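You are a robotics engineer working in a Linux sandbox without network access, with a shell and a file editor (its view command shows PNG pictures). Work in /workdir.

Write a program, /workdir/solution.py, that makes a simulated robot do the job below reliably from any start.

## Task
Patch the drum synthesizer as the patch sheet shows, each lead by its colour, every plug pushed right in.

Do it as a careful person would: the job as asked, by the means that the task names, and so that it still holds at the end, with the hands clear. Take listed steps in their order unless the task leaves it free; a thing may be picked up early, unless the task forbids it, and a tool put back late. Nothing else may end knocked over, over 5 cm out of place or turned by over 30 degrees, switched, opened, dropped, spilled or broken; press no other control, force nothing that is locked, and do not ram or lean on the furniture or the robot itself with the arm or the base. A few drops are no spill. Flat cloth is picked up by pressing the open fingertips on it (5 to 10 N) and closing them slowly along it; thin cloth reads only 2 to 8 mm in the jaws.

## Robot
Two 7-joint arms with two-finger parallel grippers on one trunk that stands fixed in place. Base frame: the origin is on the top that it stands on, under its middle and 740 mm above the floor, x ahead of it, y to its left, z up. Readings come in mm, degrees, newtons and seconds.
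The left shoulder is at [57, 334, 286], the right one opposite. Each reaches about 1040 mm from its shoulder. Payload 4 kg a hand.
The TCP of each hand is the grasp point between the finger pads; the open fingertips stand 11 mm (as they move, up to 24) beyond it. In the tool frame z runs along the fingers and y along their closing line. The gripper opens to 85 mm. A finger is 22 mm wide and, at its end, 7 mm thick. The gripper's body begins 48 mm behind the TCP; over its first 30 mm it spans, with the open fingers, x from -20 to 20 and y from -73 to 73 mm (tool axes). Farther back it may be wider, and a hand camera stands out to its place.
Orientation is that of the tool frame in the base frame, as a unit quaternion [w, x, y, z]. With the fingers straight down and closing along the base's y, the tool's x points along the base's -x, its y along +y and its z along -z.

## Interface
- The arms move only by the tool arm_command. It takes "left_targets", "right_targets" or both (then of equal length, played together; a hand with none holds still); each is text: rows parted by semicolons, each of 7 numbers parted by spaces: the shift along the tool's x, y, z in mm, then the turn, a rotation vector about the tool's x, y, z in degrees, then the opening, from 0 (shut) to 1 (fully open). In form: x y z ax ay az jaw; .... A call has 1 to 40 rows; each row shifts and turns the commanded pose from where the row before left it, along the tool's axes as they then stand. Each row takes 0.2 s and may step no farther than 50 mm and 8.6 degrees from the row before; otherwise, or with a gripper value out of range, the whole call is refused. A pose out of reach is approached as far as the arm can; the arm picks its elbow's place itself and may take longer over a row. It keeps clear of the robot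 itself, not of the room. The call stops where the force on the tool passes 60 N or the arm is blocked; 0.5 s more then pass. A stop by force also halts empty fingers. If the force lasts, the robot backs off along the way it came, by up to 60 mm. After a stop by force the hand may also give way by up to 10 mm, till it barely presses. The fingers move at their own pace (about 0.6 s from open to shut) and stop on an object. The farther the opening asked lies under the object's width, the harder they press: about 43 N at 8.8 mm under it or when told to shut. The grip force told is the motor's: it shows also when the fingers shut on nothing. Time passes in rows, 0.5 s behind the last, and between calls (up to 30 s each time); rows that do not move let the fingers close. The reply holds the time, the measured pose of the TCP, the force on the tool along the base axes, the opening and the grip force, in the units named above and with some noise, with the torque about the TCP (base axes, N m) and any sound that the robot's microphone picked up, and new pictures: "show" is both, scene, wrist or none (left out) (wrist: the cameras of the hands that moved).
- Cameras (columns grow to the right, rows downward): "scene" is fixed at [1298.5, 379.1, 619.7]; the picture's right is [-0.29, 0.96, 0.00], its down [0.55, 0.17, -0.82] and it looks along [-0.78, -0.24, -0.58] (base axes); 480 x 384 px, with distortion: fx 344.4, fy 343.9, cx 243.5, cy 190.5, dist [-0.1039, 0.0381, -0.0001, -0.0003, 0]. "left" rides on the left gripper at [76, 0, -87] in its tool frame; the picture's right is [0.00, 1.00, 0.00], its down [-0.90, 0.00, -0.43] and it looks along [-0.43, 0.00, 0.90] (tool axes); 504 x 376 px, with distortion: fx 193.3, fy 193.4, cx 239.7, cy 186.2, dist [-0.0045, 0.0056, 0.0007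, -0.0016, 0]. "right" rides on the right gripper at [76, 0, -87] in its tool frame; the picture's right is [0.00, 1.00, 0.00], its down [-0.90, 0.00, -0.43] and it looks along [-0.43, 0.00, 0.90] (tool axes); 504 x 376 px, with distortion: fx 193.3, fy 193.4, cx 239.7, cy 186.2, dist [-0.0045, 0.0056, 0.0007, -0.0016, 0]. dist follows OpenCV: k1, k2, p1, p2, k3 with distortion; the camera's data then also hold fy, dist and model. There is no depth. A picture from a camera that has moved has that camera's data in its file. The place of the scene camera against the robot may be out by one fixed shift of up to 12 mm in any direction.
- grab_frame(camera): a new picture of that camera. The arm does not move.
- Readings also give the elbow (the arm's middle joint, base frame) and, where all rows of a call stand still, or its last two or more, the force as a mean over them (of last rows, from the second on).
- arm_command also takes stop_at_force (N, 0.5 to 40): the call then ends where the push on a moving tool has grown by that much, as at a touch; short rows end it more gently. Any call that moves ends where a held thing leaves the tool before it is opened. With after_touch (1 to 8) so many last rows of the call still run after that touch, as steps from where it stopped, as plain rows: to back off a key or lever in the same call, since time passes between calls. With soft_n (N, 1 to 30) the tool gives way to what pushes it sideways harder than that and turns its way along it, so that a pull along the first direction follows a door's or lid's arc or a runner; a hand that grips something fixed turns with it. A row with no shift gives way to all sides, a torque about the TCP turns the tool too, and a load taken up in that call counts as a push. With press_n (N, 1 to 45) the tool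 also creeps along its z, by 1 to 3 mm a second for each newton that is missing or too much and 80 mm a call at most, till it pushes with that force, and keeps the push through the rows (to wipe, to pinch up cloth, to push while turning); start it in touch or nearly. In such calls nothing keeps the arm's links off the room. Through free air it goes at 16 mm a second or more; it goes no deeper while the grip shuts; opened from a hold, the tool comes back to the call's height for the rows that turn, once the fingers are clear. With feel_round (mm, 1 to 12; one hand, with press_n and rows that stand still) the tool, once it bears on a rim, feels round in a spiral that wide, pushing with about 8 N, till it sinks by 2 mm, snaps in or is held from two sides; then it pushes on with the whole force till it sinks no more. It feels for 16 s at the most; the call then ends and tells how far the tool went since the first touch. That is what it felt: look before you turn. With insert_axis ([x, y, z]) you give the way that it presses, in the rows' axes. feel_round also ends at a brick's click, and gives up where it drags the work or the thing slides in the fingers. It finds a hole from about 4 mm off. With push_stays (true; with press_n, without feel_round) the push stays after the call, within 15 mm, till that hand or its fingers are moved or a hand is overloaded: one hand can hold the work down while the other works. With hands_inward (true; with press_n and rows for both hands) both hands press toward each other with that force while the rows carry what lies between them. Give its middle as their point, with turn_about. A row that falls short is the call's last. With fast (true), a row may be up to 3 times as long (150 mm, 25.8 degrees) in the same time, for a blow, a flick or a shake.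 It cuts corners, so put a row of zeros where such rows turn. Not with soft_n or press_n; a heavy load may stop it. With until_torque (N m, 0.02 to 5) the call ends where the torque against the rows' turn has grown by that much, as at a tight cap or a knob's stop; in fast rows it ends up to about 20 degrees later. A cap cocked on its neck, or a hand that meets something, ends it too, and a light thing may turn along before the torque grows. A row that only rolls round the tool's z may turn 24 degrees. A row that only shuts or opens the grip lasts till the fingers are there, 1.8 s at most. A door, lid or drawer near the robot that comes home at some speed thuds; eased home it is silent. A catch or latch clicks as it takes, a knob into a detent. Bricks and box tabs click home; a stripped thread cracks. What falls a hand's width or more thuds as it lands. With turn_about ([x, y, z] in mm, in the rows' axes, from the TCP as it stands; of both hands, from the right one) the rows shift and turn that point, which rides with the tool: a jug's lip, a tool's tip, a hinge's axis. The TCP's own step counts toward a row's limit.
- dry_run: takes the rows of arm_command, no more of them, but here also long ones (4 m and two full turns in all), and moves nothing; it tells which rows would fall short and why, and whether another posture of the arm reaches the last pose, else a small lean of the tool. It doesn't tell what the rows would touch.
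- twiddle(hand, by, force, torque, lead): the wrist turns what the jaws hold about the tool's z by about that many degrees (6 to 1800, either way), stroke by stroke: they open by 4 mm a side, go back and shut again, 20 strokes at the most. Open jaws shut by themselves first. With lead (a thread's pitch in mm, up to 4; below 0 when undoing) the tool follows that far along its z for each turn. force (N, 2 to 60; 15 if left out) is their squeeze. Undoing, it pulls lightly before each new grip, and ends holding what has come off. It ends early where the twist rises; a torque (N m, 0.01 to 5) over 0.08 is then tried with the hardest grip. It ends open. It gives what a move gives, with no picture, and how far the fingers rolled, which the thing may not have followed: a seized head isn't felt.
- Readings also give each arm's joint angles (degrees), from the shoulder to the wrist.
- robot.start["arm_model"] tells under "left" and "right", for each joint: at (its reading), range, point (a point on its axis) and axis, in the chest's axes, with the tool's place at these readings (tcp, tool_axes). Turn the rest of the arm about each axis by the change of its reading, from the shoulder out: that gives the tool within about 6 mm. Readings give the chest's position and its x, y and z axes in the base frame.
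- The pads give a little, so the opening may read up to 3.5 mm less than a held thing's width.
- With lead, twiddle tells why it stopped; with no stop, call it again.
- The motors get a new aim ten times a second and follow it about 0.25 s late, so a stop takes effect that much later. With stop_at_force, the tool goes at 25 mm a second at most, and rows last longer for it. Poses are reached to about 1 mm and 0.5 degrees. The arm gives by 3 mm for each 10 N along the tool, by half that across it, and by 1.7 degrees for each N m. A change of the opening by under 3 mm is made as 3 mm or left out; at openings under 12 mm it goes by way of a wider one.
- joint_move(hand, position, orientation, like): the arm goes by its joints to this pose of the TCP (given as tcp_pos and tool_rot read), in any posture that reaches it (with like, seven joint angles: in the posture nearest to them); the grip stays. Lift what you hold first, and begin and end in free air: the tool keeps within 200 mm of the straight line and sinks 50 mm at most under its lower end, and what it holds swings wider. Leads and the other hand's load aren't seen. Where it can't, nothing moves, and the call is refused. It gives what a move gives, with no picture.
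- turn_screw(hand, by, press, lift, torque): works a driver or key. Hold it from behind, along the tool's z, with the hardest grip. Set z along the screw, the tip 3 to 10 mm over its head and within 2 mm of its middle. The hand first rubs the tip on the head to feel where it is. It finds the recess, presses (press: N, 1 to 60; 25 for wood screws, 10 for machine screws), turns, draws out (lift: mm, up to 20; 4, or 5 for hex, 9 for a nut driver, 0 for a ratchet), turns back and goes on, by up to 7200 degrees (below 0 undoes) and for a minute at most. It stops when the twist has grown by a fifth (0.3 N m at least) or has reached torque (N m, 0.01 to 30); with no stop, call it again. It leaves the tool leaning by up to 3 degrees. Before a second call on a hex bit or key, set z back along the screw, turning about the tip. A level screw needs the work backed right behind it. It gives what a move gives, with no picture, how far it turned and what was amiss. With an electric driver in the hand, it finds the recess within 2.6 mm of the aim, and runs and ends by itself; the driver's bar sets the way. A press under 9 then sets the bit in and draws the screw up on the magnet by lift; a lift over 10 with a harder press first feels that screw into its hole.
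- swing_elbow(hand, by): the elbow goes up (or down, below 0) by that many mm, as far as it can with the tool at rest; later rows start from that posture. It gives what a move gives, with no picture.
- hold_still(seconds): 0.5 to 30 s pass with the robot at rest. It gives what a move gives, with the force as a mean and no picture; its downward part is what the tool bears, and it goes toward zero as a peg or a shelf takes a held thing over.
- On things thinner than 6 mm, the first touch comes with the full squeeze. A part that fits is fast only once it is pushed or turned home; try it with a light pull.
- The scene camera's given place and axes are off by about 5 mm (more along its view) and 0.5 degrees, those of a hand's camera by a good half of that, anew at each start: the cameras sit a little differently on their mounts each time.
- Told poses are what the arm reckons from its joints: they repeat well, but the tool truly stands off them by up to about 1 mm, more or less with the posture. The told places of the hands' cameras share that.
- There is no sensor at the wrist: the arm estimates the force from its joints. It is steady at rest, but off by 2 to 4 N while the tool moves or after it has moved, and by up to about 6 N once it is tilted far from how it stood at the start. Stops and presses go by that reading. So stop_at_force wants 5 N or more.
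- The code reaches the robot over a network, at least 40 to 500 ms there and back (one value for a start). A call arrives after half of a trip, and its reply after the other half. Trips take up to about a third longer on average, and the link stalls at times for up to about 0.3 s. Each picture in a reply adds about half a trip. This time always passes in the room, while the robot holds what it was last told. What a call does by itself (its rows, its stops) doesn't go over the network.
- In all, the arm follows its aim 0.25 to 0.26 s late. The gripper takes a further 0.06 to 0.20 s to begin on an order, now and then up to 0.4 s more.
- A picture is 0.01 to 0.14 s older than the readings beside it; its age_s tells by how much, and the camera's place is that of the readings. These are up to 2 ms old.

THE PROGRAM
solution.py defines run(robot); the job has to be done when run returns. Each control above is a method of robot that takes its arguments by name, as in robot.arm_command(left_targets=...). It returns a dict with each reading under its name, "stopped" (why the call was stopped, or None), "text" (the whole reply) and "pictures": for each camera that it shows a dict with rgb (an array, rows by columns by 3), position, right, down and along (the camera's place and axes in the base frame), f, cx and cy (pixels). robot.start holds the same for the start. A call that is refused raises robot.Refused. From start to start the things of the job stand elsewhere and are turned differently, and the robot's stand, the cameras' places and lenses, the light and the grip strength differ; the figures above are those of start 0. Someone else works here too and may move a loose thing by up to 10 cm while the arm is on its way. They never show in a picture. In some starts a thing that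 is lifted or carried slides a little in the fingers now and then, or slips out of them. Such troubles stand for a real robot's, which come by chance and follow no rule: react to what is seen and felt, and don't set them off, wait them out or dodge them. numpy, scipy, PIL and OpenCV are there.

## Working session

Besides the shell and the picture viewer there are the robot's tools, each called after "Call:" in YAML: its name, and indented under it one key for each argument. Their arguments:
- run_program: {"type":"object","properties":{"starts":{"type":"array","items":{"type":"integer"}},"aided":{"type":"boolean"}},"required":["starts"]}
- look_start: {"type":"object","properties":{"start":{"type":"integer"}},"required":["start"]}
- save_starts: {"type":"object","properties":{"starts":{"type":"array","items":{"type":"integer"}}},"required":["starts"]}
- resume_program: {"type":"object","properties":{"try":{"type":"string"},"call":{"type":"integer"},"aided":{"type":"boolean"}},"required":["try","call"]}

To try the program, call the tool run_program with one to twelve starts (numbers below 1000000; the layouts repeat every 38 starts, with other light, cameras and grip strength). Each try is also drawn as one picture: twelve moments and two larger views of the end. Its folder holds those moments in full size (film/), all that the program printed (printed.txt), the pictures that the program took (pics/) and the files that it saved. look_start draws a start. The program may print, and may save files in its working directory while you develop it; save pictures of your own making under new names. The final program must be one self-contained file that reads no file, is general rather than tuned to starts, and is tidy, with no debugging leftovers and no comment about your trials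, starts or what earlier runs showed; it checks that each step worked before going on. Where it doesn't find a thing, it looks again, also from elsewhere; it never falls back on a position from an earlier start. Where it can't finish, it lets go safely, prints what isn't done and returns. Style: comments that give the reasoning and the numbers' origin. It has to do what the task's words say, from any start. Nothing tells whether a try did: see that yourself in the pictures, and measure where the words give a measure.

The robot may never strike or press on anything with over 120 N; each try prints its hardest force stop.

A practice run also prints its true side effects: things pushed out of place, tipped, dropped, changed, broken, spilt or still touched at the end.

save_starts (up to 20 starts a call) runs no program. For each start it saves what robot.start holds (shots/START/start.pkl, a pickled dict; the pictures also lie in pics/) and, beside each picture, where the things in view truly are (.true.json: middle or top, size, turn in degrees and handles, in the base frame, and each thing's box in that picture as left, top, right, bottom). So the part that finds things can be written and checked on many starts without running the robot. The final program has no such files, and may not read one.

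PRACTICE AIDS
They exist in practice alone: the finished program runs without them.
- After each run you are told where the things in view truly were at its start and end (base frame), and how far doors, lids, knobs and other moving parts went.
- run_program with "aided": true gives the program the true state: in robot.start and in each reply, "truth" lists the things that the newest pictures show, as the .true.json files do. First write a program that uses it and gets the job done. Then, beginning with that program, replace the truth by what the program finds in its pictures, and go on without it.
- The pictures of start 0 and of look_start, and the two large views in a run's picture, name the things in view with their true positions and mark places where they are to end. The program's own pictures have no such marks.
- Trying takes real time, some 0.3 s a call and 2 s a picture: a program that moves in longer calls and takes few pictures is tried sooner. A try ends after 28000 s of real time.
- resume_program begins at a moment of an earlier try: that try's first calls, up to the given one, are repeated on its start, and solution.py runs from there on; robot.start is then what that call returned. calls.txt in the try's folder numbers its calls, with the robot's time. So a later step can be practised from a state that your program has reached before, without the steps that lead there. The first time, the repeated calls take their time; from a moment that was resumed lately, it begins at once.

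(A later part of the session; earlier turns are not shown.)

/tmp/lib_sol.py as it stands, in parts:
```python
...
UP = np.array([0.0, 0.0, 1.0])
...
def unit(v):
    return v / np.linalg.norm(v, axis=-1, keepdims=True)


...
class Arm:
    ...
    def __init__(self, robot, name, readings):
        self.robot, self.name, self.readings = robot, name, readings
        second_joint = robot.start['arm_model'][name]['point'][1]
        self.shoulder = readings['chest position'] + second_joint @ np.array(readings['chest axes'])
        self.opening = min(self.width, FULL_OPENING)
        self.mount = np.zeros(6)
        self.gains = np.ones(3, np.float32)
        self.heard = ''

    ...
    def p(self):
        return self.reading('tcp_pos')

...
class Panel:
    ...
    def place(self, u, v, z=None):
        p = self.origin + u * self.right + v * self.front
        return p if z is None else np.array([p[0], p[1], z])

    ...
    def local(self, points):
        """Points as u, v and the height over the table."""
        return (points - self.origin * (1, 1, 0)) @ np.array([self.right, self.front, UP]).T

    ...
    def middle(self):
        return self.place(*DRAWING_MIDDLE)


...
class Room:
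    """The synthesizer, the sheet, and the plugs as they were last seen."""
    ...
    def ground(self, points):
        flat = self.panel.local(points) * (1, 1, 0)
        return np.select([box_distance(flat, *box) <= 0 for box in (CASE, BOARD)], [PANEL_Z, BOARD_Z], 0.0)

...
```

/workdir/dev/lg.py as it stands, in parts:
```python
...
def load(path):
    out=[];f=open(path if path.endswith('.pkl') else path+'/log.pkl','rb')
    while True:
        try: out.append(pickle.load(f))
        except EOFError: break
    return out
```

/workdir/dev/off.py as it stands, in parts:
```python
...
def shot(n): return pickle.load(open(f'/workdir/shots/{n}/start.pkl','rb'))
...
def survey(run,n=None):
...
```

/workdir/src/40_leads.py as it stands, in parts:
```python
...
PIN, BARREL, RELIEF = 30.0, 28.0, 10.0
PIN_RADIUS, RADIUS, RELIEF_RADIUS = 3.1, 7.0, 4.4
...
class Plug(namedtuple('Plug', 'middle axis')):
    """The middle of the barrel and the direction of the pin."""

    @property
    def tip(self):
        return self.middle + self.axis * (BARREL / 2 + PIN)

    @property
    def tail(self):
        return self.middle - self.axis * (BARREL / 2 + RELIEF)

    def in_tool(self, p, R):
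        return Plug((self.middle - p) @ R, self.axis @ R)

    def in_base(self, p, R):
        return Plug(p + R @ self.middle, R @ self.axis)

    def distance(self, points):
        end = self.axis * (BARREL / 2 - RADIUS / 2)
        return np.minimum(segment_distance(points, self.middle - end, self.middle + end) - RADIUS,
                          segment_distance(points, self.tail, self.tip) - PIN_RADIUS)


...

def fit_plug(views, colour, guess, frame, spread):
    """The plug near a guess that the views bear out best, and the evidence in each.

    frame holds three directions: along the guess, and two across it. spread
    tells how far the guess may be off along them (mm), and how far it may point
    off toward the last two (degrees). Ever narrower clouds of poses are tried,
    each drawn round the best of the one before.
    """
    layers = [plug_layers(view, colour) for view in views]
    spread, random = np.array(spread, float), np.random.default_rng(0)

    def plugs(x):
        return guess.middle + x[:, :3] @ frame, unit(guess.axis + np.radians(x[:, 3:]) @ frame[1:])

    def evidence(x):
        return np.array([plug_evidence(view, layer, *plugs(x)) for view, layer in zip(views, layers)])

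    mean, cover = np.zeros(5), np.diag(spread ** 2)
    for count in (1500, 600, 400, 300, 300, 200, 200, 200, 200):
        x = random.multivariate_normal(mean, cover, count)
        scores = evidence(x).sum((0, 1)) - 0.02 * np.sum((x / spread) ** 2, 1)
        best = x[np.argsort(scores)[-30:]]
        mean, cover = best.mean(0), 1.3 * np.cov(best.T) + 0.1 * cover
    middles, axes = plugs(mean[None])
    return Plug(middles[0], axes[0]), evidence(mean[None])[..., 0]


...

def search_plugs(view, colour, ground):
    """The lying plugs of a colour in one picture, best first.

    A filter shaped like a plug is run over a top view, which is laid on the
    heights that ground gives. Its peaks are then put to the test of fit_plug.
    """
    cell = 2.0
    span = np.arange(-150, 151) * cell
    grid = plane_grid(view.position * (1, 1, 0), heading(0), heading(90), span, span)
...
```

```bash
cd /workdir && cat b.sh dev/rec.py dev/off.py dev/lg.py dev/pics.py dev/pp.py dev/calls.py; ls runs dev; ls runs/009_start0 | head; cat runs/009_start0/notes.txt | cut -c1-260
```

```text
#!/bin/bash
# b.sh extra-files...: builds solution.py
cd /workdir; cat src/*.py "$@" > solution.py; python -m py_compile solution.py


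import pickle as _pk, time as _tm, traceback as _tb
_R=[None]
def note(*a):
    def f(x):
        if isinstance(x,(float,np.floating)): return '%.2f'%x
        return str(x).replace('array','').replace('\n',' ').replace('np.float64','')
    r=_R[0];print('#%d'%r.n if r else '',*[f(x) for x in a],flush=True)
class _Rec:
    def __init__(s,robot):
        s._r=robot;s.start=robot.start;s.Refused=robot.Refused;s._f=open('log.pkl','wb');s._put('start',{},robot.start);s.n=0;_R[0]=s
    def _put(s,n,k,r): _pk.dump((n,k,r),s._f);s._f.flush()
    def __getattr__(s,n):
        f=getattr(s._r,n)
        def g(**k):
            s.n+=1
            try: r=f(**k)
            except s.Refused as e: s._put(n,k,{'refused':str(e)});raise
            s._put(n,k,r);return r
        return g
_run=run
def run(robot):
    np.set_printoptions(precision=1,suppress=True,linewidth=250)
    import sys,io
    out=sys.stdout;sys.stdout=open('notes.txt','w')
    t=_tm.time();c=_tm.process_time()
    try: _run(_Rec(robot))
    finally:
        sys.stdout.close();sys.stdout=out;lines=open('notes.txt').read().splitlines()
        print(sum('TROUBLE' in l for l in lines),'troubles;',' / '.join(l for l in lines if not l.startswith('#'))[-400:],'; real %.0f cpu %.0f'%(_tm.time()-t,_tm.process_time()-c))
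"""offline helpers"""
import sys,glob,pickle,json,numpy as np
sys.path.insert(0,'/workdir/dev')
from lg import load
src=''.join(open(f).read() for f in sorted(glob.glob('/workdir/src/*.py')))
open('/tmp/lib_sol.py','w').write(src)
exec(compile(src,'/tmp/lib_sol.py','exec'))
np.set_printoptions(precision=1,suppress=True,linewidth=170)
class Fake:
    class Refused(Exception): pass
    def __init__(s,start): s.start=start
def shot(n): return pickle.load(open(f'/workdir/shots/{n}/start.pkl','rb'))
def views_of(run):
    """(view, reply) for each picture of a log, hand hidden"""
    L=load(run);rd=dict(L[0][2]);arms={n:Arm(Fake(L[0][2]),n,rd) for n in ('left','right')};out=[]
    for i,(n,k,r) in enumerate(L):
        if n=='dry_run' or 'refused' in r: continue
        rd.update(r)
        if n=='grab_frame':
            v=View(k['camera'],r['pictures'][k['camera']]);v.call=i;v.truth=r.get('truth');v.rd=dict(rd)
            if k['camera'] in arms: v.hide(arms[k['camera']].parts())
            out.append(v)
    return L[0][2],out
def survey(run,n=None):
    st,V=views_of(run)
    sc,panel=search_panel(View('scene',st['pictures']['scene']),(500,0),600,range(0,360,5),4)
    sc,panel=search_panel(V[0],panel.middle,50,panel.yaw+np.arange(-8,8.1,1),2)
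    U=[v for v in V[:n] if v.name!='scene']
    for reach in (7,3.5): panel,m,rms=adjust(panel,U,['left','right'],reach)
    for name in m:
        W=[v for v in U if v.name==name]
        if not W: continue
        g=white_balance(W,panel)
        for v in V:
            if v.name==name: v.correct(m[name]);v.rgb=v.rgb*g;v.mount=m[name];v.gains=g
    return st,V,panel,m,rms
import pickle
def load(path):
    out=[];f=open(path if path.endswith('.pkl') else path+'/log.pkl','rb')
    while True:
        try: out.append(pickle.load(f))
        except EOFError: break
    return out
import sys;sys.path.insert(0,'/workdir/dev')
from lg import load
import cv2,numpy as np
# pics.py run first last [cols scale] : montage of pictures by call number; or run list a,b,c
run=sys.argv[1];L=load('/workdir/runs/'+run)
if ',' in sys.argv[2]: idx=[int(x) for x in sys.argv[2].split(',') if x];rest=sys.argv[3:]
else: idx=range(int(sys.argv[2]),min(len(L),int(sys.argv[3])+1));rest=sys.argv[4:]
cols,sc=(int(rest[0]),float(rest[1])) if rest else (4,0.95);ims=[]
for i in idx:
    n,k,r=L[i]
    for name,p in r.get('pictures',{}).items():
        c=np.zeros((384,504,3),np.uint8);im=p['rgb'][:,:,::-1];c[:im.shape[0],:im.shape[1]]=im
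        c=cv2.resize(c,None,fx=sc,fy=sc,interpolation=cv2.INTER_CUBIC);cv2.putText(c,f'{i} {name}',(5,18),0,0.55,(0,255,255),2);ims.append(c)
while len(ims)%cols: ims.append(ims[0]*0)
cv2.imwrite('/workdir/v/a.png',np.vstack([np.hstack(ims[i:i+cols]) for i in range(0,len(ims),cols)]))
import sys,cv2,numpy as np,glob
# pp.py run cols scale [x0 y0 x1 y1 for right pics]: montage of a run's pics folder
F=sorted(glob.glob(f'/workdir/runs/{sys.argv[1]}/pics/*.png'));cols=int(sys.argv[2]);sc=float(sys.argv[3]);ims=[]
for f in F:
    im=cv2.imread(f)[:376]
    if 'right' in f and len(sys.argv)>4:
        x,y=int(sys.argv[4]),int(sys.argv[5]);im=cv2.resize(im[y:y+125,x:x+168],(504,376),interpolation=cv2.INTER_CUBIC)
    c=np.zeros((376,504,3),np.uint8);c[:,:im.shape[1]]=im;c=cv2.resize(c,None,fx=sc,fy=sc,interpolation=cv2.INTER_CUBIC);cv2.putText(c,f.split('/')[-1][:-4],(5,18),0,0.55,(0,255,255),2);ims.append(c)
while len(ims)%cols: ims.append(ims[0]*0)
cv2.imwrite('/workdir/v/a.png',np.vstack([np.hstack(ims[i:i+cols]) for i in range(0,len(ims),cols)]))
import sys;sys.path.insert(0,'/workdir/dev')
from lg import load
import numpy as np
np.set_printoptions(precision=0,suppress=True)
L=load('/workdir/runs/'+sys.argv[1])
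for i in range(int(sys.argv[2]),min(len(L),int(sys.argv[3])+1)):
    n,k,r=L[i]
    if n=='dry_run':
        if 'short' in r['text']: print(i,'dry',r['text'][28:130])
        continue
    if n=='grab_frame': print(i,'pic',k['camera']);continue
    if 'refused' in r: print(i,n,r);continue
    h='right' if 'right_targets' in k or k.get('hand')=='right' else 'left'
    print(i,n[:5],h,k.get(h+'_targets','').count(';')+1,r['time'],np.array(r[h+'_tcp_pos']),'F',np.array(r[h+'_force']),r[h+'_gripper_width'],np.array(r[h+'_joint angles']) if len(sys.argv)>4 else '',(r['stopped'] or '')[:90],[l[:100] for l in r['text'].splitlines() if l.startswith('heard') or 'reach' in l or 'went' in l] or '')
dev:
base0.py
calls.py
e1.py
e2.py
e3.py
e4.py
e5.py
geo.py
lg.py
off.py
old_arm.py
pics.py
pp.py
rec.py
s1.py
show.py
t_held.py
t_plug.py
t_track.py

runs:
003_start0
004_start0
005_start0
006_start0
007_start0
007_start10
007_start19
007_start4
008_start10
008_start19
008_start4
009_start0
010_start0
011_start0
012_start0
013_start0
014_start0
015_start0
016_start0
calls.txt
film
film.png
log.pkl
notes.txt
pics
printed.txt
solution.py
#16 panel 0.62 [496.4 123.6  61. ] 46.96 {'left': ([ 0.1,  0.1, -1.5, -0.2,  0.1,  0.4]), 'right': ([-1.5, -2. ,  0.7, -0.1, -0.1, -0.1])} 0.12
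#19 sheet a part of the sheet is hidden
#20 sheet the dots on the sheet do not pair up
#29 stock {'red': [[269.0, -134.0], [287.0, -191.0]], 'white': [[390.0, 64.0], [415.0, 9.0]], 'yellow': [[-276.0, 145.0], [-238.0, 99.0]], 'blue': [[-87.0, 99.0], [-125.0, 145.0]], 'green': [[-162.0, 99.0], [-200.0, 145.0]], 'purple': [[-351.0, 145.0], [-313.0
#32 plugs blue [(([-87.,  99.,  18.]), -1), (([-125.,  145.,   18.]), 1)]
#36 take blue [-87.2  99.5  16.9] [ 74.7 -65.6 -10.5] [2.5 2.4] Grasp(lean=63, skew=20, flipped=False)
#39   grip 13.70 42.7 [ 0.4  0.4 -0.1] [-0.6  1.2  0.8]
#46   held [ 0.5  0.1 -0.4] [-0.4  1.4] [[  0.  19.  25.  -1.  13.  18. -26.  40.]  [-17. -20.  26.  -7.  12.  25. -53.  36.]]
#49   entry (1, 2) -131.18 -25.58 [-0.4  0.2  5.1] [ 0.8  0.9 -0.8]
#50   push [  5.8   5.6 -33.7] [-0.3 -9.8 -0.9] [0.7 0.8 0.4] heard: snap stopped in row 2 (left hand): it sank and bears again, or is held from two sides; the commanded pose is now the measured one
#56 plugs blue [(([-120.,  153.,   18.]), -43)]
#60 take blue [-119.5  153.7   15.2] [  8.7 -96.7 -24.1] [2.7 2.5] Grasp(lean=53, skew=28, flipped=False)
#63   grip 14.00 43.0 [-0.1 -0.   0.2] [ 0.3 -0.5  0.2]
#70   held [ 0.2  0.2 -0.1] [-0.3  4.6] [[  0.  20.  29.  -1.   9.  21.  -6.  40.]  [-14. -18.  26. -10.  -7.  24. -55.  40.]]
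#73   entry (2, 0) -137.53 -32.36 [0.4 0.1 4.9] [-1.1  0.3 -0.2]
#74   push [  8.1   7.  -31.9] [-0.6 -9.8 -0.8] [-0.9  2.8  1. ] heard: snap stopped in row 2 (left hand): it sank and bears again, or is held from two sides; the commanded pose is now the measured one
#80 plugs green [(([-163.,   99.,   18.]), 1), (([-201.,  145.,   18.]), 2)]
#84 take green [-162.8   99.1   17. ] [ 74.5 -65.8 -10.6] [2.  2.1] Grasp(lean=58, skew=0, flipped=False)
#87   grip 14.00 42.8 [ 0.  -0.1 -0.1] [-1.  -1.4  1.1]
#94   held [-0.4  0.8 -0.6] [0.7 1.1] [[  0.  33.  27.  -2.  17.  20.  19.  40.]  [-16. -17.  27.  -3.  22.  29. -47.  38.]]
#97   entry (2, 1) -140.90 -30.92 [0.  0.9 4.4] [-0.6 -0.2 -0.7]
#98   push [  5.6   5.6 -33.7] [-0.9 -9.6 -0.9] [-0.8  0.6  0.6] heard: snap stopped in row 2 (left hand): it sank and bears again, or is held from two sides; the commanded pose is now the measured one
#104 plugs green [(([-104.,   72.,   18.]), -58)]
#108 take green [-106.1   72.3   21.4] [-16.4 -96.8 -19.2] [2.  2.1] Grasp(lean=20, skew=0, flipped=False)
#111   grip 13.70 42.4 [ 0.4  0.6 -0.5] [0.3 0.1 1. ]
#113   restage [-125.   90.   18.] -43.04
#120 plugs green [(([-125.,   86.,   18.]), -49)]
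#124 take green [-125.2   85.7   14.7] [ -9.4 -96.4 -24.8] [2.2 2.1] Grasp(lean=48, skew=20, flipped=False)
#127   grip 14.00 43.0 [0.4 0.2 0.1] [-2.2  0.6  0.1]
#134   held [-0.7  0.5 -0.1] [-0.2  3.1] [[ -0.  36.  18.   0.   2.  18.  12.  40.]  [-17. -13.  10. -15.  -9.  14. -60.  39.]]
#137   entry (3, 1) -151.25 -38.88 [-0.2  0.2  5.5] [-0.9  0.8  1.5]
#138   push [  5.8   2.3 -28.8] [-0.2  0.9 -1.1] [-0.8 -0.1  2.4]  stopped in row 2 (left hand): it sank and bears again, or is held from two sides; the commanded pose is now the measured one
#141 TROUBLE green the plug did not snap in
#145 plugs yellow [(([-238.,   99.,   18.]), -1), (([-275.,  145.,   18.]), -3)]
#149 take yellow [-237.9   99.8   15.4] [ 73.1 -67.8   7.1] [2.9 2.9] Grasp(lean=58, skew=0, flipped=False)
#152   grip 14.00 42.7 [-0.1  0.4 -0.2] [-1.5 -0.3  1.4]
#159   held [-0.4  0.5  0.5] [-0.1 -1.3] [[  0.  54.  15.  -1.  43.  38.  40.  40.]  [-17.  -4.  20.   5.  47.  18. -38.  36.]]
#162   entry (1, 1) -128.73 -33.28 [0.4 0.4 5.8] [-0.9  1.1 -0.6]
#163   push [  4.4   6.  -33.3] [-0.8 -8.4 -1.2] [-1.2  1.3  1. ] heard: snap stopped in row 2 (left hand): it sank and bears again, or is held from two sides; the commanded pose is now the measured one
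#169 plugs yellow [(([-124.,   57.,   18.]), -65)]
#173 take yellow [-127.1   58.4   22.5] [-32.1 -93.3 -16.3] [2.6 3. ] Grasp(lean=20, skew=0, flipped=False)
#176   grip 14.00 43.1 [ 0.3 -0.1  0.3] [-0.4 -0.2 -0.1]
#178   restage [-125.   90.   18.] -43.04
#185 plugs yellow [(([-119.,   91.,   18.]), -28)]
#189 take yellow [-118.3   91.    16.9] [ 33.4 -92.2 -19.6] [2.8 2.9] Grasp(lean=58, skew=20, flipped=False)
#192   grip 13.70 42.9 [ 0.5 -0.2 -0. ] [-1.9 -0.1 -0.2]
#199   held [-0.5  0.9 -2.2] [-0.7  8.5] [[  0.  53.  25.   6.  39.  21.  38.  40.]  [-13. -20.  29.   3.  47.  32. -35.  29.]]
#202   entry (3, 0) -146.83 -23.52 [-0.2 -0.4  4.7] [-0.8 -0.6  0.5]
#203   push [  2.5   1.4 -30.5] [-1.  -3.9 -0.1] [-0.1  1.   1.8] heard: snap stopped in row 2 (left hand): it sank and bears again, or is held from two sides; the commanded pose is now the measured one
#209 plugs purple [(([-313.,   99.,   18.]), -1), (([-351.,  145.,   18.]), -4)]
#213 take purple [-312.9   99.1   17.2] [ 71.5 -69.7  -5.8] [2.2 1.9] Grasp(lean=63, skew=0, flipped=False)
#216   grip 14.00 42.5 [ 0.5 -0.4  0.1] [-2.3 -0.6  1. ]
#223   held [-0.7  0.3  0.7] [-0.8  0.6] [[  0.  43.  25.   0.   9.  19.  14.  40.]  [-18. -16.   7.  -7.  20.  20. -50.  40.]]
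#226   entry (2, 2) -145.58 -26.41 [0.2 0.6 5.8] [-1.   0.9  0.2]
#227   push [  3.6   1.  -30.6] [ 0.1 -3.4 -0.8] [0.1 0.2 1.7] heard: snap stopped in row 2 (left hand): it sank and bears again, or is held from two sides; the commanded pose is now the measured one
#233 plugs purple [(([-106.,   53.,   18.]), -73)]
#237 take purple [-111.7   55.4   26.7] [-44.7 -86.5 -22.9] [1.8 2. ] Grasp(lean=20, skew=0, flipped=False)
#240   grip 13.70 42.6 [ 0.1 -0.2 -0.5] [-0.4  2.1  1.1]
#242   restage [-125.   90.   18.] -43.04
#249 plugs purple [(([-114.,   74.,   18.]), -67)]
#253 take purple [-113.8   72.    22.4] [-30.5 -93.9 -16. ] [1.7 1.8] Grasp(lean=20, skew=0, flipped=False)
#256   grip 14.00 42.7 [ 0.1  0.4 -0.1] [-0.6 -0.2  0.4]
#258   restage [-125.   90.   18.] -43.04
#265 plugs purple [(([-113.,   70.,   18.]), -72)]
#269 take purple [-112.    69.    21.4] [-38.4 -91.2 -14.3] [1.8 2. ] Grasp(lean=20, skew=0, flipped=False)
#272   grip 13.70 43.1 [ 0.6 -0.4 -0.4] [-1.   0.9  0.2]
#274   restage [-125.   90.   18.] -43.04
#281 plugs purple [(([-115.,   73.,   18.]), -67)]
#285 take purple [-112.9   70.7   22.8] [-28.9 -91.3 -28.7] [1.8 2. ] Grasp(lean=20, skew=0, flipped=False)
#288   grip 14.00 43.0 [-0.4  0.2  0.5] [-0.6  0.4  0.8]
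#290   restage [-125.   90.   18.] -43.04
#297 plugs purple [(([-114.,   75.,   18.]), -69)]
#301 take purple [-113.2   73.    23.4] [-35.2 -93.3  -7.7] [1.6 1.8] Grasp(lean=20, skew=0, flipped=False)
#304   grip 14.00 43.1 [ 0.3  1.2 -0.1] [-0.7 -0.2  0.5]
#306   restage [-125.   90.   18.] -43.04
#313 plugs purple [(([-125.,   87.,   18.]), -47)]
#317 take purple [-125.7   87.    15.2] [  2.7 -97.3 -23. ] [2.2 2.1] Grasp(lean=48, skew=20, flipped=False)
#320   grip 13.70 42.7 [-0.1 -0.2 -0.1] [-0.7 -0.5  1.3]
#327   held [-2.5  0.6 -2. ] [-0.2  5.9] [[  0.  39.  32.  -0.   0.  19.  -7.  40.]  [-18. -14.  20. -14. -11.  32. -60.  39.]]
#330   entry (3, 3) -164.72 -36.08 [-0.7  0.3  5.6] [-0.1  0.7 -0.3]
#331   push [  4.1   0.3 -28.5] [-0.2 -0.6 -1.4] [-2.2  1.2  3.6]  stopped in row 2 (left hand): it sank and bears again, or is held from two sides; the commanded pose is now the measured one
#334 TROUBLE purple the plug did not snap in
#338 plugs red [(([ 270., -132.,    7.]), 21), (([ 288., -190.,    7.]), 22)]
#342 take red [ 270.  -131.8    3.4] [ 92.  -38.8  -6.2] [1.8 1.9] Grasp(lean=63, skew=0, flipped=False)
#345   grip 14.00 42.8 [0.2 0.2 0.3] [-1.4 -0.2  0.3]
#352   held [-1.5  0.6 -0. ] [-0.1  0.6] [[  0.  37.  35.  -1.  35.  16.  21.  40.]  [-17.  -6.  26.  17.  47.  23. -21.  33.]]
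#355   entry (1, 0) -142.04 -26.43 [-0.2 -0.8  5. ] [-0.8  0.6  0. ]
#356   push [  3.4   2.7 -33.2] [-0.2 -5.5 -0.5] [ 3.7  0.5 -4.4] heard: snap stopped in row 2 (left hand): the force on the tool passed its limit at 60 N (the readings are from after the stop); the commanded pose is now the measured one
#362 plugs red [(([ 303., -139.,    7.]), 114)]
#366 take red [ 303.4 -138.6    4.2] [32.1 94.7  0.5] [2.3 2.6] Grasp(lean=63, skew=-10, flipped=False)
#369   grip 14.00 43.2 [ 0.2 -0.9  1.4] [-0.5  1.1 -0.8]
#376   held [ 1.9 -0.1  1.2] [ 0.6 -1.1] [[  0.  48.  27.   0.   6.  18.  35.  40.]  [-17. -19.  37.  14.  37.  14. -35.  39.]]
#379   entry (0, 0) -115.92 -28.12 [-0.   0.2  5.3] [-0.6  1.3  0.6]
#380   push [  3.3   6.6 -34.4] [-0.7 -8.9 -0.7] [-1.5  0.1  1.5] heard: snap stopped in row 2 (left hand): it sank and bears again, or is held from two sides; the commanded pose is now the measured one
#386 plugs white [(([389.,  64.,   7.]), 16), (([415.,  10.,   7.]), 15)]
#390 take white [388.4  63.    9.2] [ 90.1 -42.  -10.7] [ 2.9 -0.7] Grasp(lean=63, skew=0, flipped=False)
#390 TROUBLE white the plug is no longer where it was
#394 plugs green [(([302.,  75.,   7.]), -96)]
#418 TROUBLE green no green plug can be taken
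#428 plugs purple [(([285., -19.,   7.]), 149)]
#437 take purple [284.1 -22.    4.7] [-39.8  91.4   8. ] [ 1.4 -1.1] Grasp(lean=20, skew=0, flipped=True)
#437 TROUBLE purple the plug is no longer where it was
#441 plugs white [(([407.,  71.,   7.]), 22), (([420.,  24.,   7.]), 5)]
#445 take white [419.4  23.4  10.1] [ 78.3 -62.   -4. ] [3.1 2.7] Grasp(lean=63, skew=0, flipped=False)
#448   grip 14.00 43.2 [-0.3  0.4 -0.1] [-1.9 -0.4  0.7]
#455   held [1.4 0.2 3.9] [-0.  -4.2] [[  0.  47.  28.  -0. -12.  17. -49.  40.]  [-19.  -7.  16.  14.   7.  30. -45.  35.]]
#458   entry (2, 3) -137.38 -31.19 [0.9 0.  4.6] [-2.1  0.5  0.6]
#459   push [ -3.5  -7.4 -52.3] [-1.9 -0.7 -3.4] [0.8 2.7 7.3]  None
#462 TROUBLE white the plug did not snap in
8 seated
```

```bash
cd /workdir && cat dev/t_held.py; cat dev/t_track.py; cat dev/e5.py | head -120
```

```text
exec(open('/workdir/dev/off.py').read())
import re
st,V,panel,m,rms=survey('/workdir/runs/009_start0',4)
B={v.call:v for v in V}
N=open('/workdir/runs/009_start0/notes.txt').read().splitlines()
ims=[]
def crop(v,plugs,half,k):
    c=v.project(plugs[0].middle+plugs[0].axis*12).round().astype(int);x0,y0=c-half
    im=cv2.getRectSubPix(np.clip(v.rgb,0,255).astype(np.uint8),(2*half+1,2*half+1),tuple(map(float,c)))[:,:,::-1]
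    im=cv2.resize(im,(300,300),interpolation=cv2.INTER_CUBIC);s=300/(2*half+1)
    for p,col in zip(plugs,((0,255,255),(255,0,255))):
        for q in (p.tip,p.middle+p.axis*14,p.middle-p.axis*14,p.tail):
            cv2.circle(im,tuple(((v.project(q)-(x0,y0)+0.5)*s).round().astype(int)),2,col,-1)
    return im
for l in N:
    if l.split()[1]=='take':
        colour=l.split()[2];lean=int(re.search(r'lean=(\d+)',l)[1]);c=int(l.split()[0][1:])
        a=re.findall(r'\[([^\]]*)\]',l);mid=np.array(a[0].split(),float);ax=np.array(a[1].split(),float)/100
        cen=panel.place(*mid)+ax*10
        T=min([t for t in B[c].truth if 'plug' in t['name']],key=lambda t:np.linalg.norm(cen-t['centre']))
        print(c,colour,'take err',cen-T['centre'],'z',T['centre'][2],'dip %.0f'%np.degrees(np.arcsin(-ax[2])),90-T['tilt'])
    if l.split()[1]=='held':
        c=int(l.split()[0][1:]);views=[B[c-1],B[c]]
        hand=Arm(Fake(st),'left',views[0].rd)
        guess=Grasp(lean,0,False).held().in_base(hand.p,hand.R)
        closing=hand.R[:,1];frame=np.array([guess.axis,closing,np.cross(guess.axis,closing)])
        plug,ev=fit_plug(views,colour,guess,frame,(3,0.7,3,0.7,8))
        T=[t for t in views[1].truth+views[0].truth if 'plug' in t['name'] and t['centre'][2]>100]
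        if T: print('    ',c,colour,'err',frame@(plug.middle+plug.axis*10-T[0]['centre']),'guess err',frame@(guess.middle+guess.axis*10-T[0]['centre']),'tilt %.1f'%np.degrees(np.arccos(-plug.axis[2])),T[0]['tilt'],ev.sum(1))
        ims.append(np.vstack([crop(views[0],[plug,guess],60,0),crop(views[1],[plug,guess],28,0)]))
while len(ims)%6: ims.append(ims[0]*0)
cv2.imwrite('v/a.png',np.vstack([np.hstack(ims[i:i+6]) for i in range(0,len(ims),6)]))
exec(open('/workdir/dev/off.py').read())
import time
st,V,panel,m,rms=survey('/workdir/runs/009_start0',4)
print(panel.origin,panel.yaw,rms)
for v in V[4:]:
    if v.name=='scene': continue
    g=panel.grid(np.arange(-28,197,8.),np.arange(-60,160,8.));vis=v.sample(v.seen,g).mean()
    if vis<0.15: continue
    t=time.time()
    sc,p=search_panel(v,panel.middle,16,panel.yaw+np.arange(-3,3.1,1),2)
    print(v.call,v.name,'vis %.2f sc %.2f'%(vis,sc),panel.local(p.middle)[:2]-DRAWING_MIDDLE,round(p.yaw-panel.yaw),'jacks',len(spot_jacks(v,panel,3.5)),len(spot_jacks(v,panel,8)),'%.2f'%(time.time()-t))

def run(robot):
    np.set_printoptions(precision=1,suppress=True,linewidth=250)
    rd=dict(robot.start);hand=Arm(robot,'left',rd);w=Arm(robot,'right',rd);panel=Panel((496.4,123.6,61),46.96)
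    place=min((panel.jack(j) for j in JACKS),key=lambda p:np.linalg.norm(p-hand.p))
    def tr():
        r=robot.grab_frame(camera='left')
        print([t['centre'] for t in r['truth'] if 'plug' in t['name'] and np.linalg.norm(np.array(t['centre'])[:2]-place[:2])<30])
    hand.set_fingers(20);here=hand.pose
    hand.go(here.moved(-here.R[:,2]*50),step=15)
    A=heading(92)
    def at(a,z): return Pose.placing((0,0,fingertip(20)),place+A*a+UP*z,-88,0)
    hand.go(at(-12,60),step=15);tr()
    why=hand.call(hand.rows_along([at(-12,-2)],step=5)+[STILL],stop_at_force=6);print(why,hand.force,hand.p-at(-12,0).p)
    z=hand.p[2]-at(-12,0).p[2]+1.5
    hand.go(at(-12,z));tr()
    for a in (-4,2,8,14):
        why=hand.call(hand.rows_along([at(a,z)],step=3)+[STILL],stop_at_force=10);print(a,why,hand.heard,hand.force,hand.p-at(a,0).p);tr()
    hand.go(at(0,z),at(0,32),step=10);tr()
    hand.set_fingers(0)
    why=hand.call([STILL]*8,press_n=35);print(why,hand.heard,hand.width,hand.force,hand.p-at(0,0).p)
    hand.set_fingers(20)
    hand.go(at(0,90),step=15);tr()
    hand.go(Pose.placing(CAMERA,place+panel.right*70+UP*200,panel.yaw-90,15))
    tr()
```

View /workdir/runs/009_start0/film.png

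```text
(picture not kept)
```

View /workdir/start0/pics/000_scene.png

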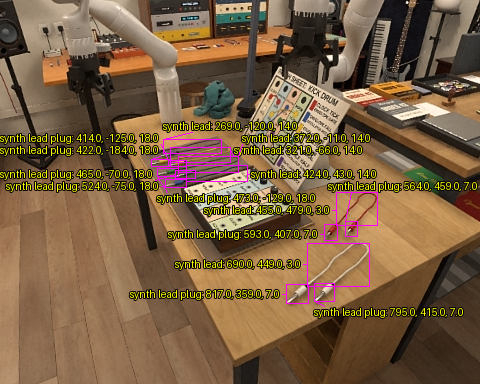

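```bash
cd /workdir && cat > /tmp/a.py <<'E'
exec(open('/workdir/dev/off.py').read())
st=shot(0);m=st['arm_model']['left']
for k in m: print(k,np.array(m[k]).round(2).tolist())
L=load('/workdir/runs/009_start0')
for i in (50,51,52,138,356,357,358,381,382): print(i,L[i][0],{k:str(v)[:80] for k,v in L[i][1].items()},L[i][2]['text'][:700].replace('\n',' | '),'\n')
E
python /tmp/a.py; cat dev/t_plug.py; ls shots | wc -l
```

```text
at [-35.76, 24.54, -66.56, 79.02, 22.37, 90.59, 151.47]
range [[-175.0, 175.0], [-126.0, 126.0], [-175.0, 175.0], [2.0, 145.0], [-175.0, 175.0], [-117.0, 117.0], [-175.0, 175.0]]
point [[60.0, 330.0, -128.3], [56.9, 334.4, 0.0], [124.0, 390.6, 191.4], [192.1, 436.5, 385.2], [372.4, 331.9, 390.0], [465.4, 281.2, 391.1], [465.4, 280.9, 223.7]]
axis [[0.0, 0.0, -1.0], [-0.58, 0.81, 0.0], [0.34, 0.24, 0.91], [0.44, 0.81, -0.38], [0.88, -0.48, 0.01], [0.48, 0.88, -0.0], [0.0, -0.0, -1.0]]
import sys,time;sys.path.insert(0,'dev')
import off
from off import *
for run in ('008_start19','008_start10'):
    st,W,o,yaw=pickle.load(open(f'/tmp/{run}.pkl','rb'));panel=Panel(o,yaw)
    def ground(g):
        q=panel.local(g);u,v=q[...,0],q[...,1]
        return np.select([(abs(u-84)<126)&(abs(v-49)<121),(u>-375)&(u<235)&(v>-105)&(v<195)],[61,11],0)
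    T={}
    for w in W:
        for t in w[5]:
            if 'plug' in t['name']: T[tuple(t['centre'])]=Plug(np.array(t['centre'])-10*heading(t['yaw']-90),heading(t['yaw']-90))
    for i,cols in ((3,('blue','green','yellow','white')),(6,('red','white'))):
        name,lens,rgb,seen,mount,truth=W[i];v=View(name,lens);v.rgb=rgb;v.seen=seen;v.correct(mount)
        for c in cols:
            P,S=search_plugs(v,c,ground)
            for p,s in list(zip(P,S))[:4 if c=='white' else 3]:
                f,e=fit_plug([v],c,p,level_frame(p),(2,2,1,5,2))
                t=min(T.values(),key=lambda t:np.linalg.norm(t.middle-f.middle))
                d=level_frame(t)@(f.middle-t.middle)
                print(run[4:],i,c,f'{s:.2f} {e.sum():.2f}',(e[0]*100).round().astype(int),(f'{d} {wrap(yaw_of(f.axis)-yaw_of(t.axis)):.1f}' if np.linalg.norm(d)<15 else f'false{panel.local(f.middle)[:2].round()}'))
38Traceback (most recent call last):
  File "/tmp/a.py", line 3, in <module>
    for k in m: print(k,np.array(m[k]).round(2).tolist())
                        ~~~~~~~~~~~~~~~~~~~~^^^
numpy._core._exceptions._UFuncOutputCastingError: Cannot cast ufunc 'multiply' output from dtype('float64') to dtype('bool') with casting rule 'same_kind'
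```

```bash
cd /workdir && python - <<'E'
import re
s=open('src/40_leads.py').read()
s=s.replace('''    def distance(self, points):
        end =''','''    @property
    def lowest(self):
        """The height of the lowest point: of the tip, or of a rim of the barrel."""
        rise = self.axis[..., 2]
        rim = -BARREL / 2 * np.abs(rise) - RADIUS * np.sqrt(1 - rise ** 2)
        return self.middle[..., 2] + np.minimum(rim, (BARREL / 2 + PIN - PIN_RADIUS) * rise - PIN_RADIUS)

    def distance(self, points):
        end =''')
s=s.replace('''def fit_plug(views, colour, guess, frame, spread):''','''def fit_plug(views, colour, guess, frame, spread, ground=None):''')
s=s.replace('''    each drawn round the best of the one before.
''','''    each drawn round the best of the one before. Where the height of the ground
    is given, a plug that rests on it is preferred.
''')
s=s.replace('''        best = x[np.argsort(scores)[-30:]]''','''        if ground is not None:
            over = Plug(*plugs(x)).lowest - ground
            scores -= np.maximum(-0.15 * over, 0.04 * np.minimum(over, 8))
        best = x[np.argsort(scores)[-30:]]''')
s=s.replace('''def search_plugs(''','''def locate_plug(views, colour, guess, ground, sideways):
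    """A loose plug from two views, where the guess fits the first one to so many mm.

    A single view hardly shows how near a plug is, or how far its cord lifts its tail.
    """
    sight = unit(guess.middle - views[0].position)
    side = unit(np.cross(sight, guess.axis))
    frame = np.array([np.cross(side, sight), side, sight])
    floor = ground(guess.middle)
    plug, _ = fit_plug(views, colour, guess, frame, (sideways, sideways, 10, 2 * sideways, 15), floor)
    plug, evidence = fit_plug(views, colour, plug, frame, (1.5, 1, 3, 3, 6), floor)
    return plug._replace(middle=plug.middle + UP * max(floor - plug.lowest, 0)), evidence


def search_plugs(''')
open('src/40_leads.py','w').write(s)
E
cat > dev/t_lie.py <<'E'
exec(open('/workdir/dev/off.py').read())
import re,time
st,V,panel,m,rms=survey('/workdir/runs/009_start0',4)
room=Room(panel)
B={v.call:v for v in V}
N=open('/workdir/runs/009_start0/notes.txt').read().splitlines()
for l in N:
    if l.split()[1]=='plugs': oc=int(l.split()[0][1:])
    if l.split()[1]=='take':
        colour=l.split()[2];c=int(l.split()[0][1:])
        a=re.findall(r'\[([^\]]*)\]',l);mid=np.array(a[0].split(),float);ax=np.array(a[1].split(),float)/100
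        cen=panel.place(*mid)+ax*10
        T=min([t for t in B[c].truth if 'plug' in t['name']],key=lambda t:np.linalg.norm(cen-t['centre']))
        g=Plug(panel.place(mid[0],mid[1],room.ground(panel.place(*mid))+7),unit(ax*(1,1,0)))
        t=time.time();p,e=locate_plug([B[oc],B[c]],colour,g,room.ground,3)
        print(c,colour,'old',cen-T['centre'],'new',p.middle+p.axis*10-T['centre'],'z',T['centre'][2],'dip old %.0f new %.0f true %.0f'%(np.degrees(np.arcsin(-ax[2])),np.degrees(np.arcsin(-p.axis[2])),90-T['tilt']),e.sum(1),'base',panel.local(B[oc].position).round(),panel.local(B[c].position).round(),'%.1f'%(time.time()-t))
E
python dev/t_lie.py
```

```text
36 blue old [ 0.1  0.4 -2.2] new [-0.6  0.8  0.5] z 18.0 dip old 6 new 8 true 0 [2.5 2.4] base [-106.   79.  282.] [-106.   40.  201.] 0.4
60 blue old [ 2.1 -1.3 -9.2] new [ 1.  -0.3 -1.2] z 22.0 dip old 14 new 12 true 15 [2.6 2.2] base [-126.  102.  282.] [-109.  111.  209.] 0.4
84 green old [ 0.2  0.4 -2.1] new [-0.4  0.8  0.5] z 18.0 dip old 6 new 8 true 0 [2. 2.] base [-180.   78.  283.] [-164.   46.  207.] 0.4
108 green old [-0.8  1.1 -6.5] new [-0.9  0.8 -4.8] z 26.0 dip old 11 new 13 true 23 [2.1 2.1] base [-200.   99.  283.] [-133.   89.  208.] 0.4
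124 green old [  0.7  -2.  -10.8] new [-0.2 -0.9 -1.9] z 23.0 dip old 14 new 13 true 17 [2.  1.8] base [-125.   45.  281.] [-109.   58.  214.] 0.4
149 yellow old [ 0.3 -0.1 -1.9] new [-0.1  0.3  0. ] z 18.0 dip old -4 new -0 true 0 [2.8 2.8] base [-230.   77.  282.] [-237.   46.  207.] 0.4
173 yellow old [ 0.2  1.6 -3.1] new [ 0.2  1.7 -3.4] z 24.0 dip old 9 new 12 true 18 [2.6 3. ] base [-229.   99.  284.] [-155.   69.  208.] 0.4
189 yellow old [ 1.5  0.9 -3.1] new [0.9 1.3 1.8] z 18.0 dip old 11 new 11 true 8 [2.7 2.8] base [-127.   45.  282.] [-112.   39.  208.] 0.4
213 purple old [-239.5 -280.6  -48.4] new [-239.9 -279.7  -46.5] z 65.0 dip old 3 new 7 true 90 [2.2 1.8] base [-230.   76.  283.] [-313.   36.  201.] 0.4
237 purple old [-111.8 -136.5  -40.6] new [-111.7 -136.1  -40.1] z 65.0 dip old 13 new 20 true 89 [1.9 2. ] base [-229.   99.  282.] [-138.   63.  208.] 0.4
253 purple old [-133.7 -119.1  -44.2] new [-133.7 -118.4  -41.5] z 65.0 dip old 9 new 18 true 90 [1.8 1.9] base [-125.   46.  282.] [-145.   85.  209.] 0.4
269 purple old [-135.4 -115.4  -45. ] new [-135.3 -114.9  -41.9] z 65.0 dip old 8 new 17 true 90 [1.8 2. ] base [-126.   44.  282.] [-144.   80.  208.] 0.4
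285 purple old [-133.8 -117.3  -45.1] new [-134.1 -117.3  -40.4] z 65.0 dip old 17 new 20 true 90 [1.9 2. ] base [-124.   46.  281.] [-145.   85.  209.] 0.4
301 purple old [-133.  -119.2  -42.4] new [-132.8 -118.1  -39.7] z 65.0 dip old 4 new 21 true 90 [1.8 1.8] base [-125.   44.  282.] [-145.   86.  209.] 0.4
317 purple old [-127.5 -138.3  -52.1] new [-128.1 -137.4  -44.9] z 65.0 dip old 13 new 11 true 90 [2.1 1.9] base [-124.   45.  281.] [-112.   58.  214.] 0.4
342 red old [ 0.6  0.1 -4.2] new [-1.1  0.9  0.5] z 7.0 dip old 4 new 8 true 0 [1.7 1.8] base [ 278. -174.  283.] [ 247. -192.  192.] 0.4
366 red old [ 0.4  1.5 -2.8] new [0.  1.1 0. ] z 7.0 dip old -0 new 0 true 0 [2.2 2.5] base [ 288. -176.  283.] [ 242. -124.  190.] 0.4
390 white old [-18.4  -8.7  -1.9] new [-18.3  -8.7  -2.5] z 10.0 dip old 6 new 6 true -6 [ 2.9 -0.7] base [338. -10. 279.] [374.   4. 195.] 0.3
437 purple old [ -1.7  54.4 -56.5] new [ -1.6  54.4 -54.9] z 62.0 dip old -5 new -0 true 89 [ 1.3 -1.1] base [300. 105. 283.] [268.   7. 197.] 0.4
445 white old [-0.4  0.   2.7] new [-0.3  0.1  2. ] z 7.0 dip old 2 new 4 true 0 [3.1 2.7] base [340.  -8. 283.] [415. -39. 191.] 0.3
```

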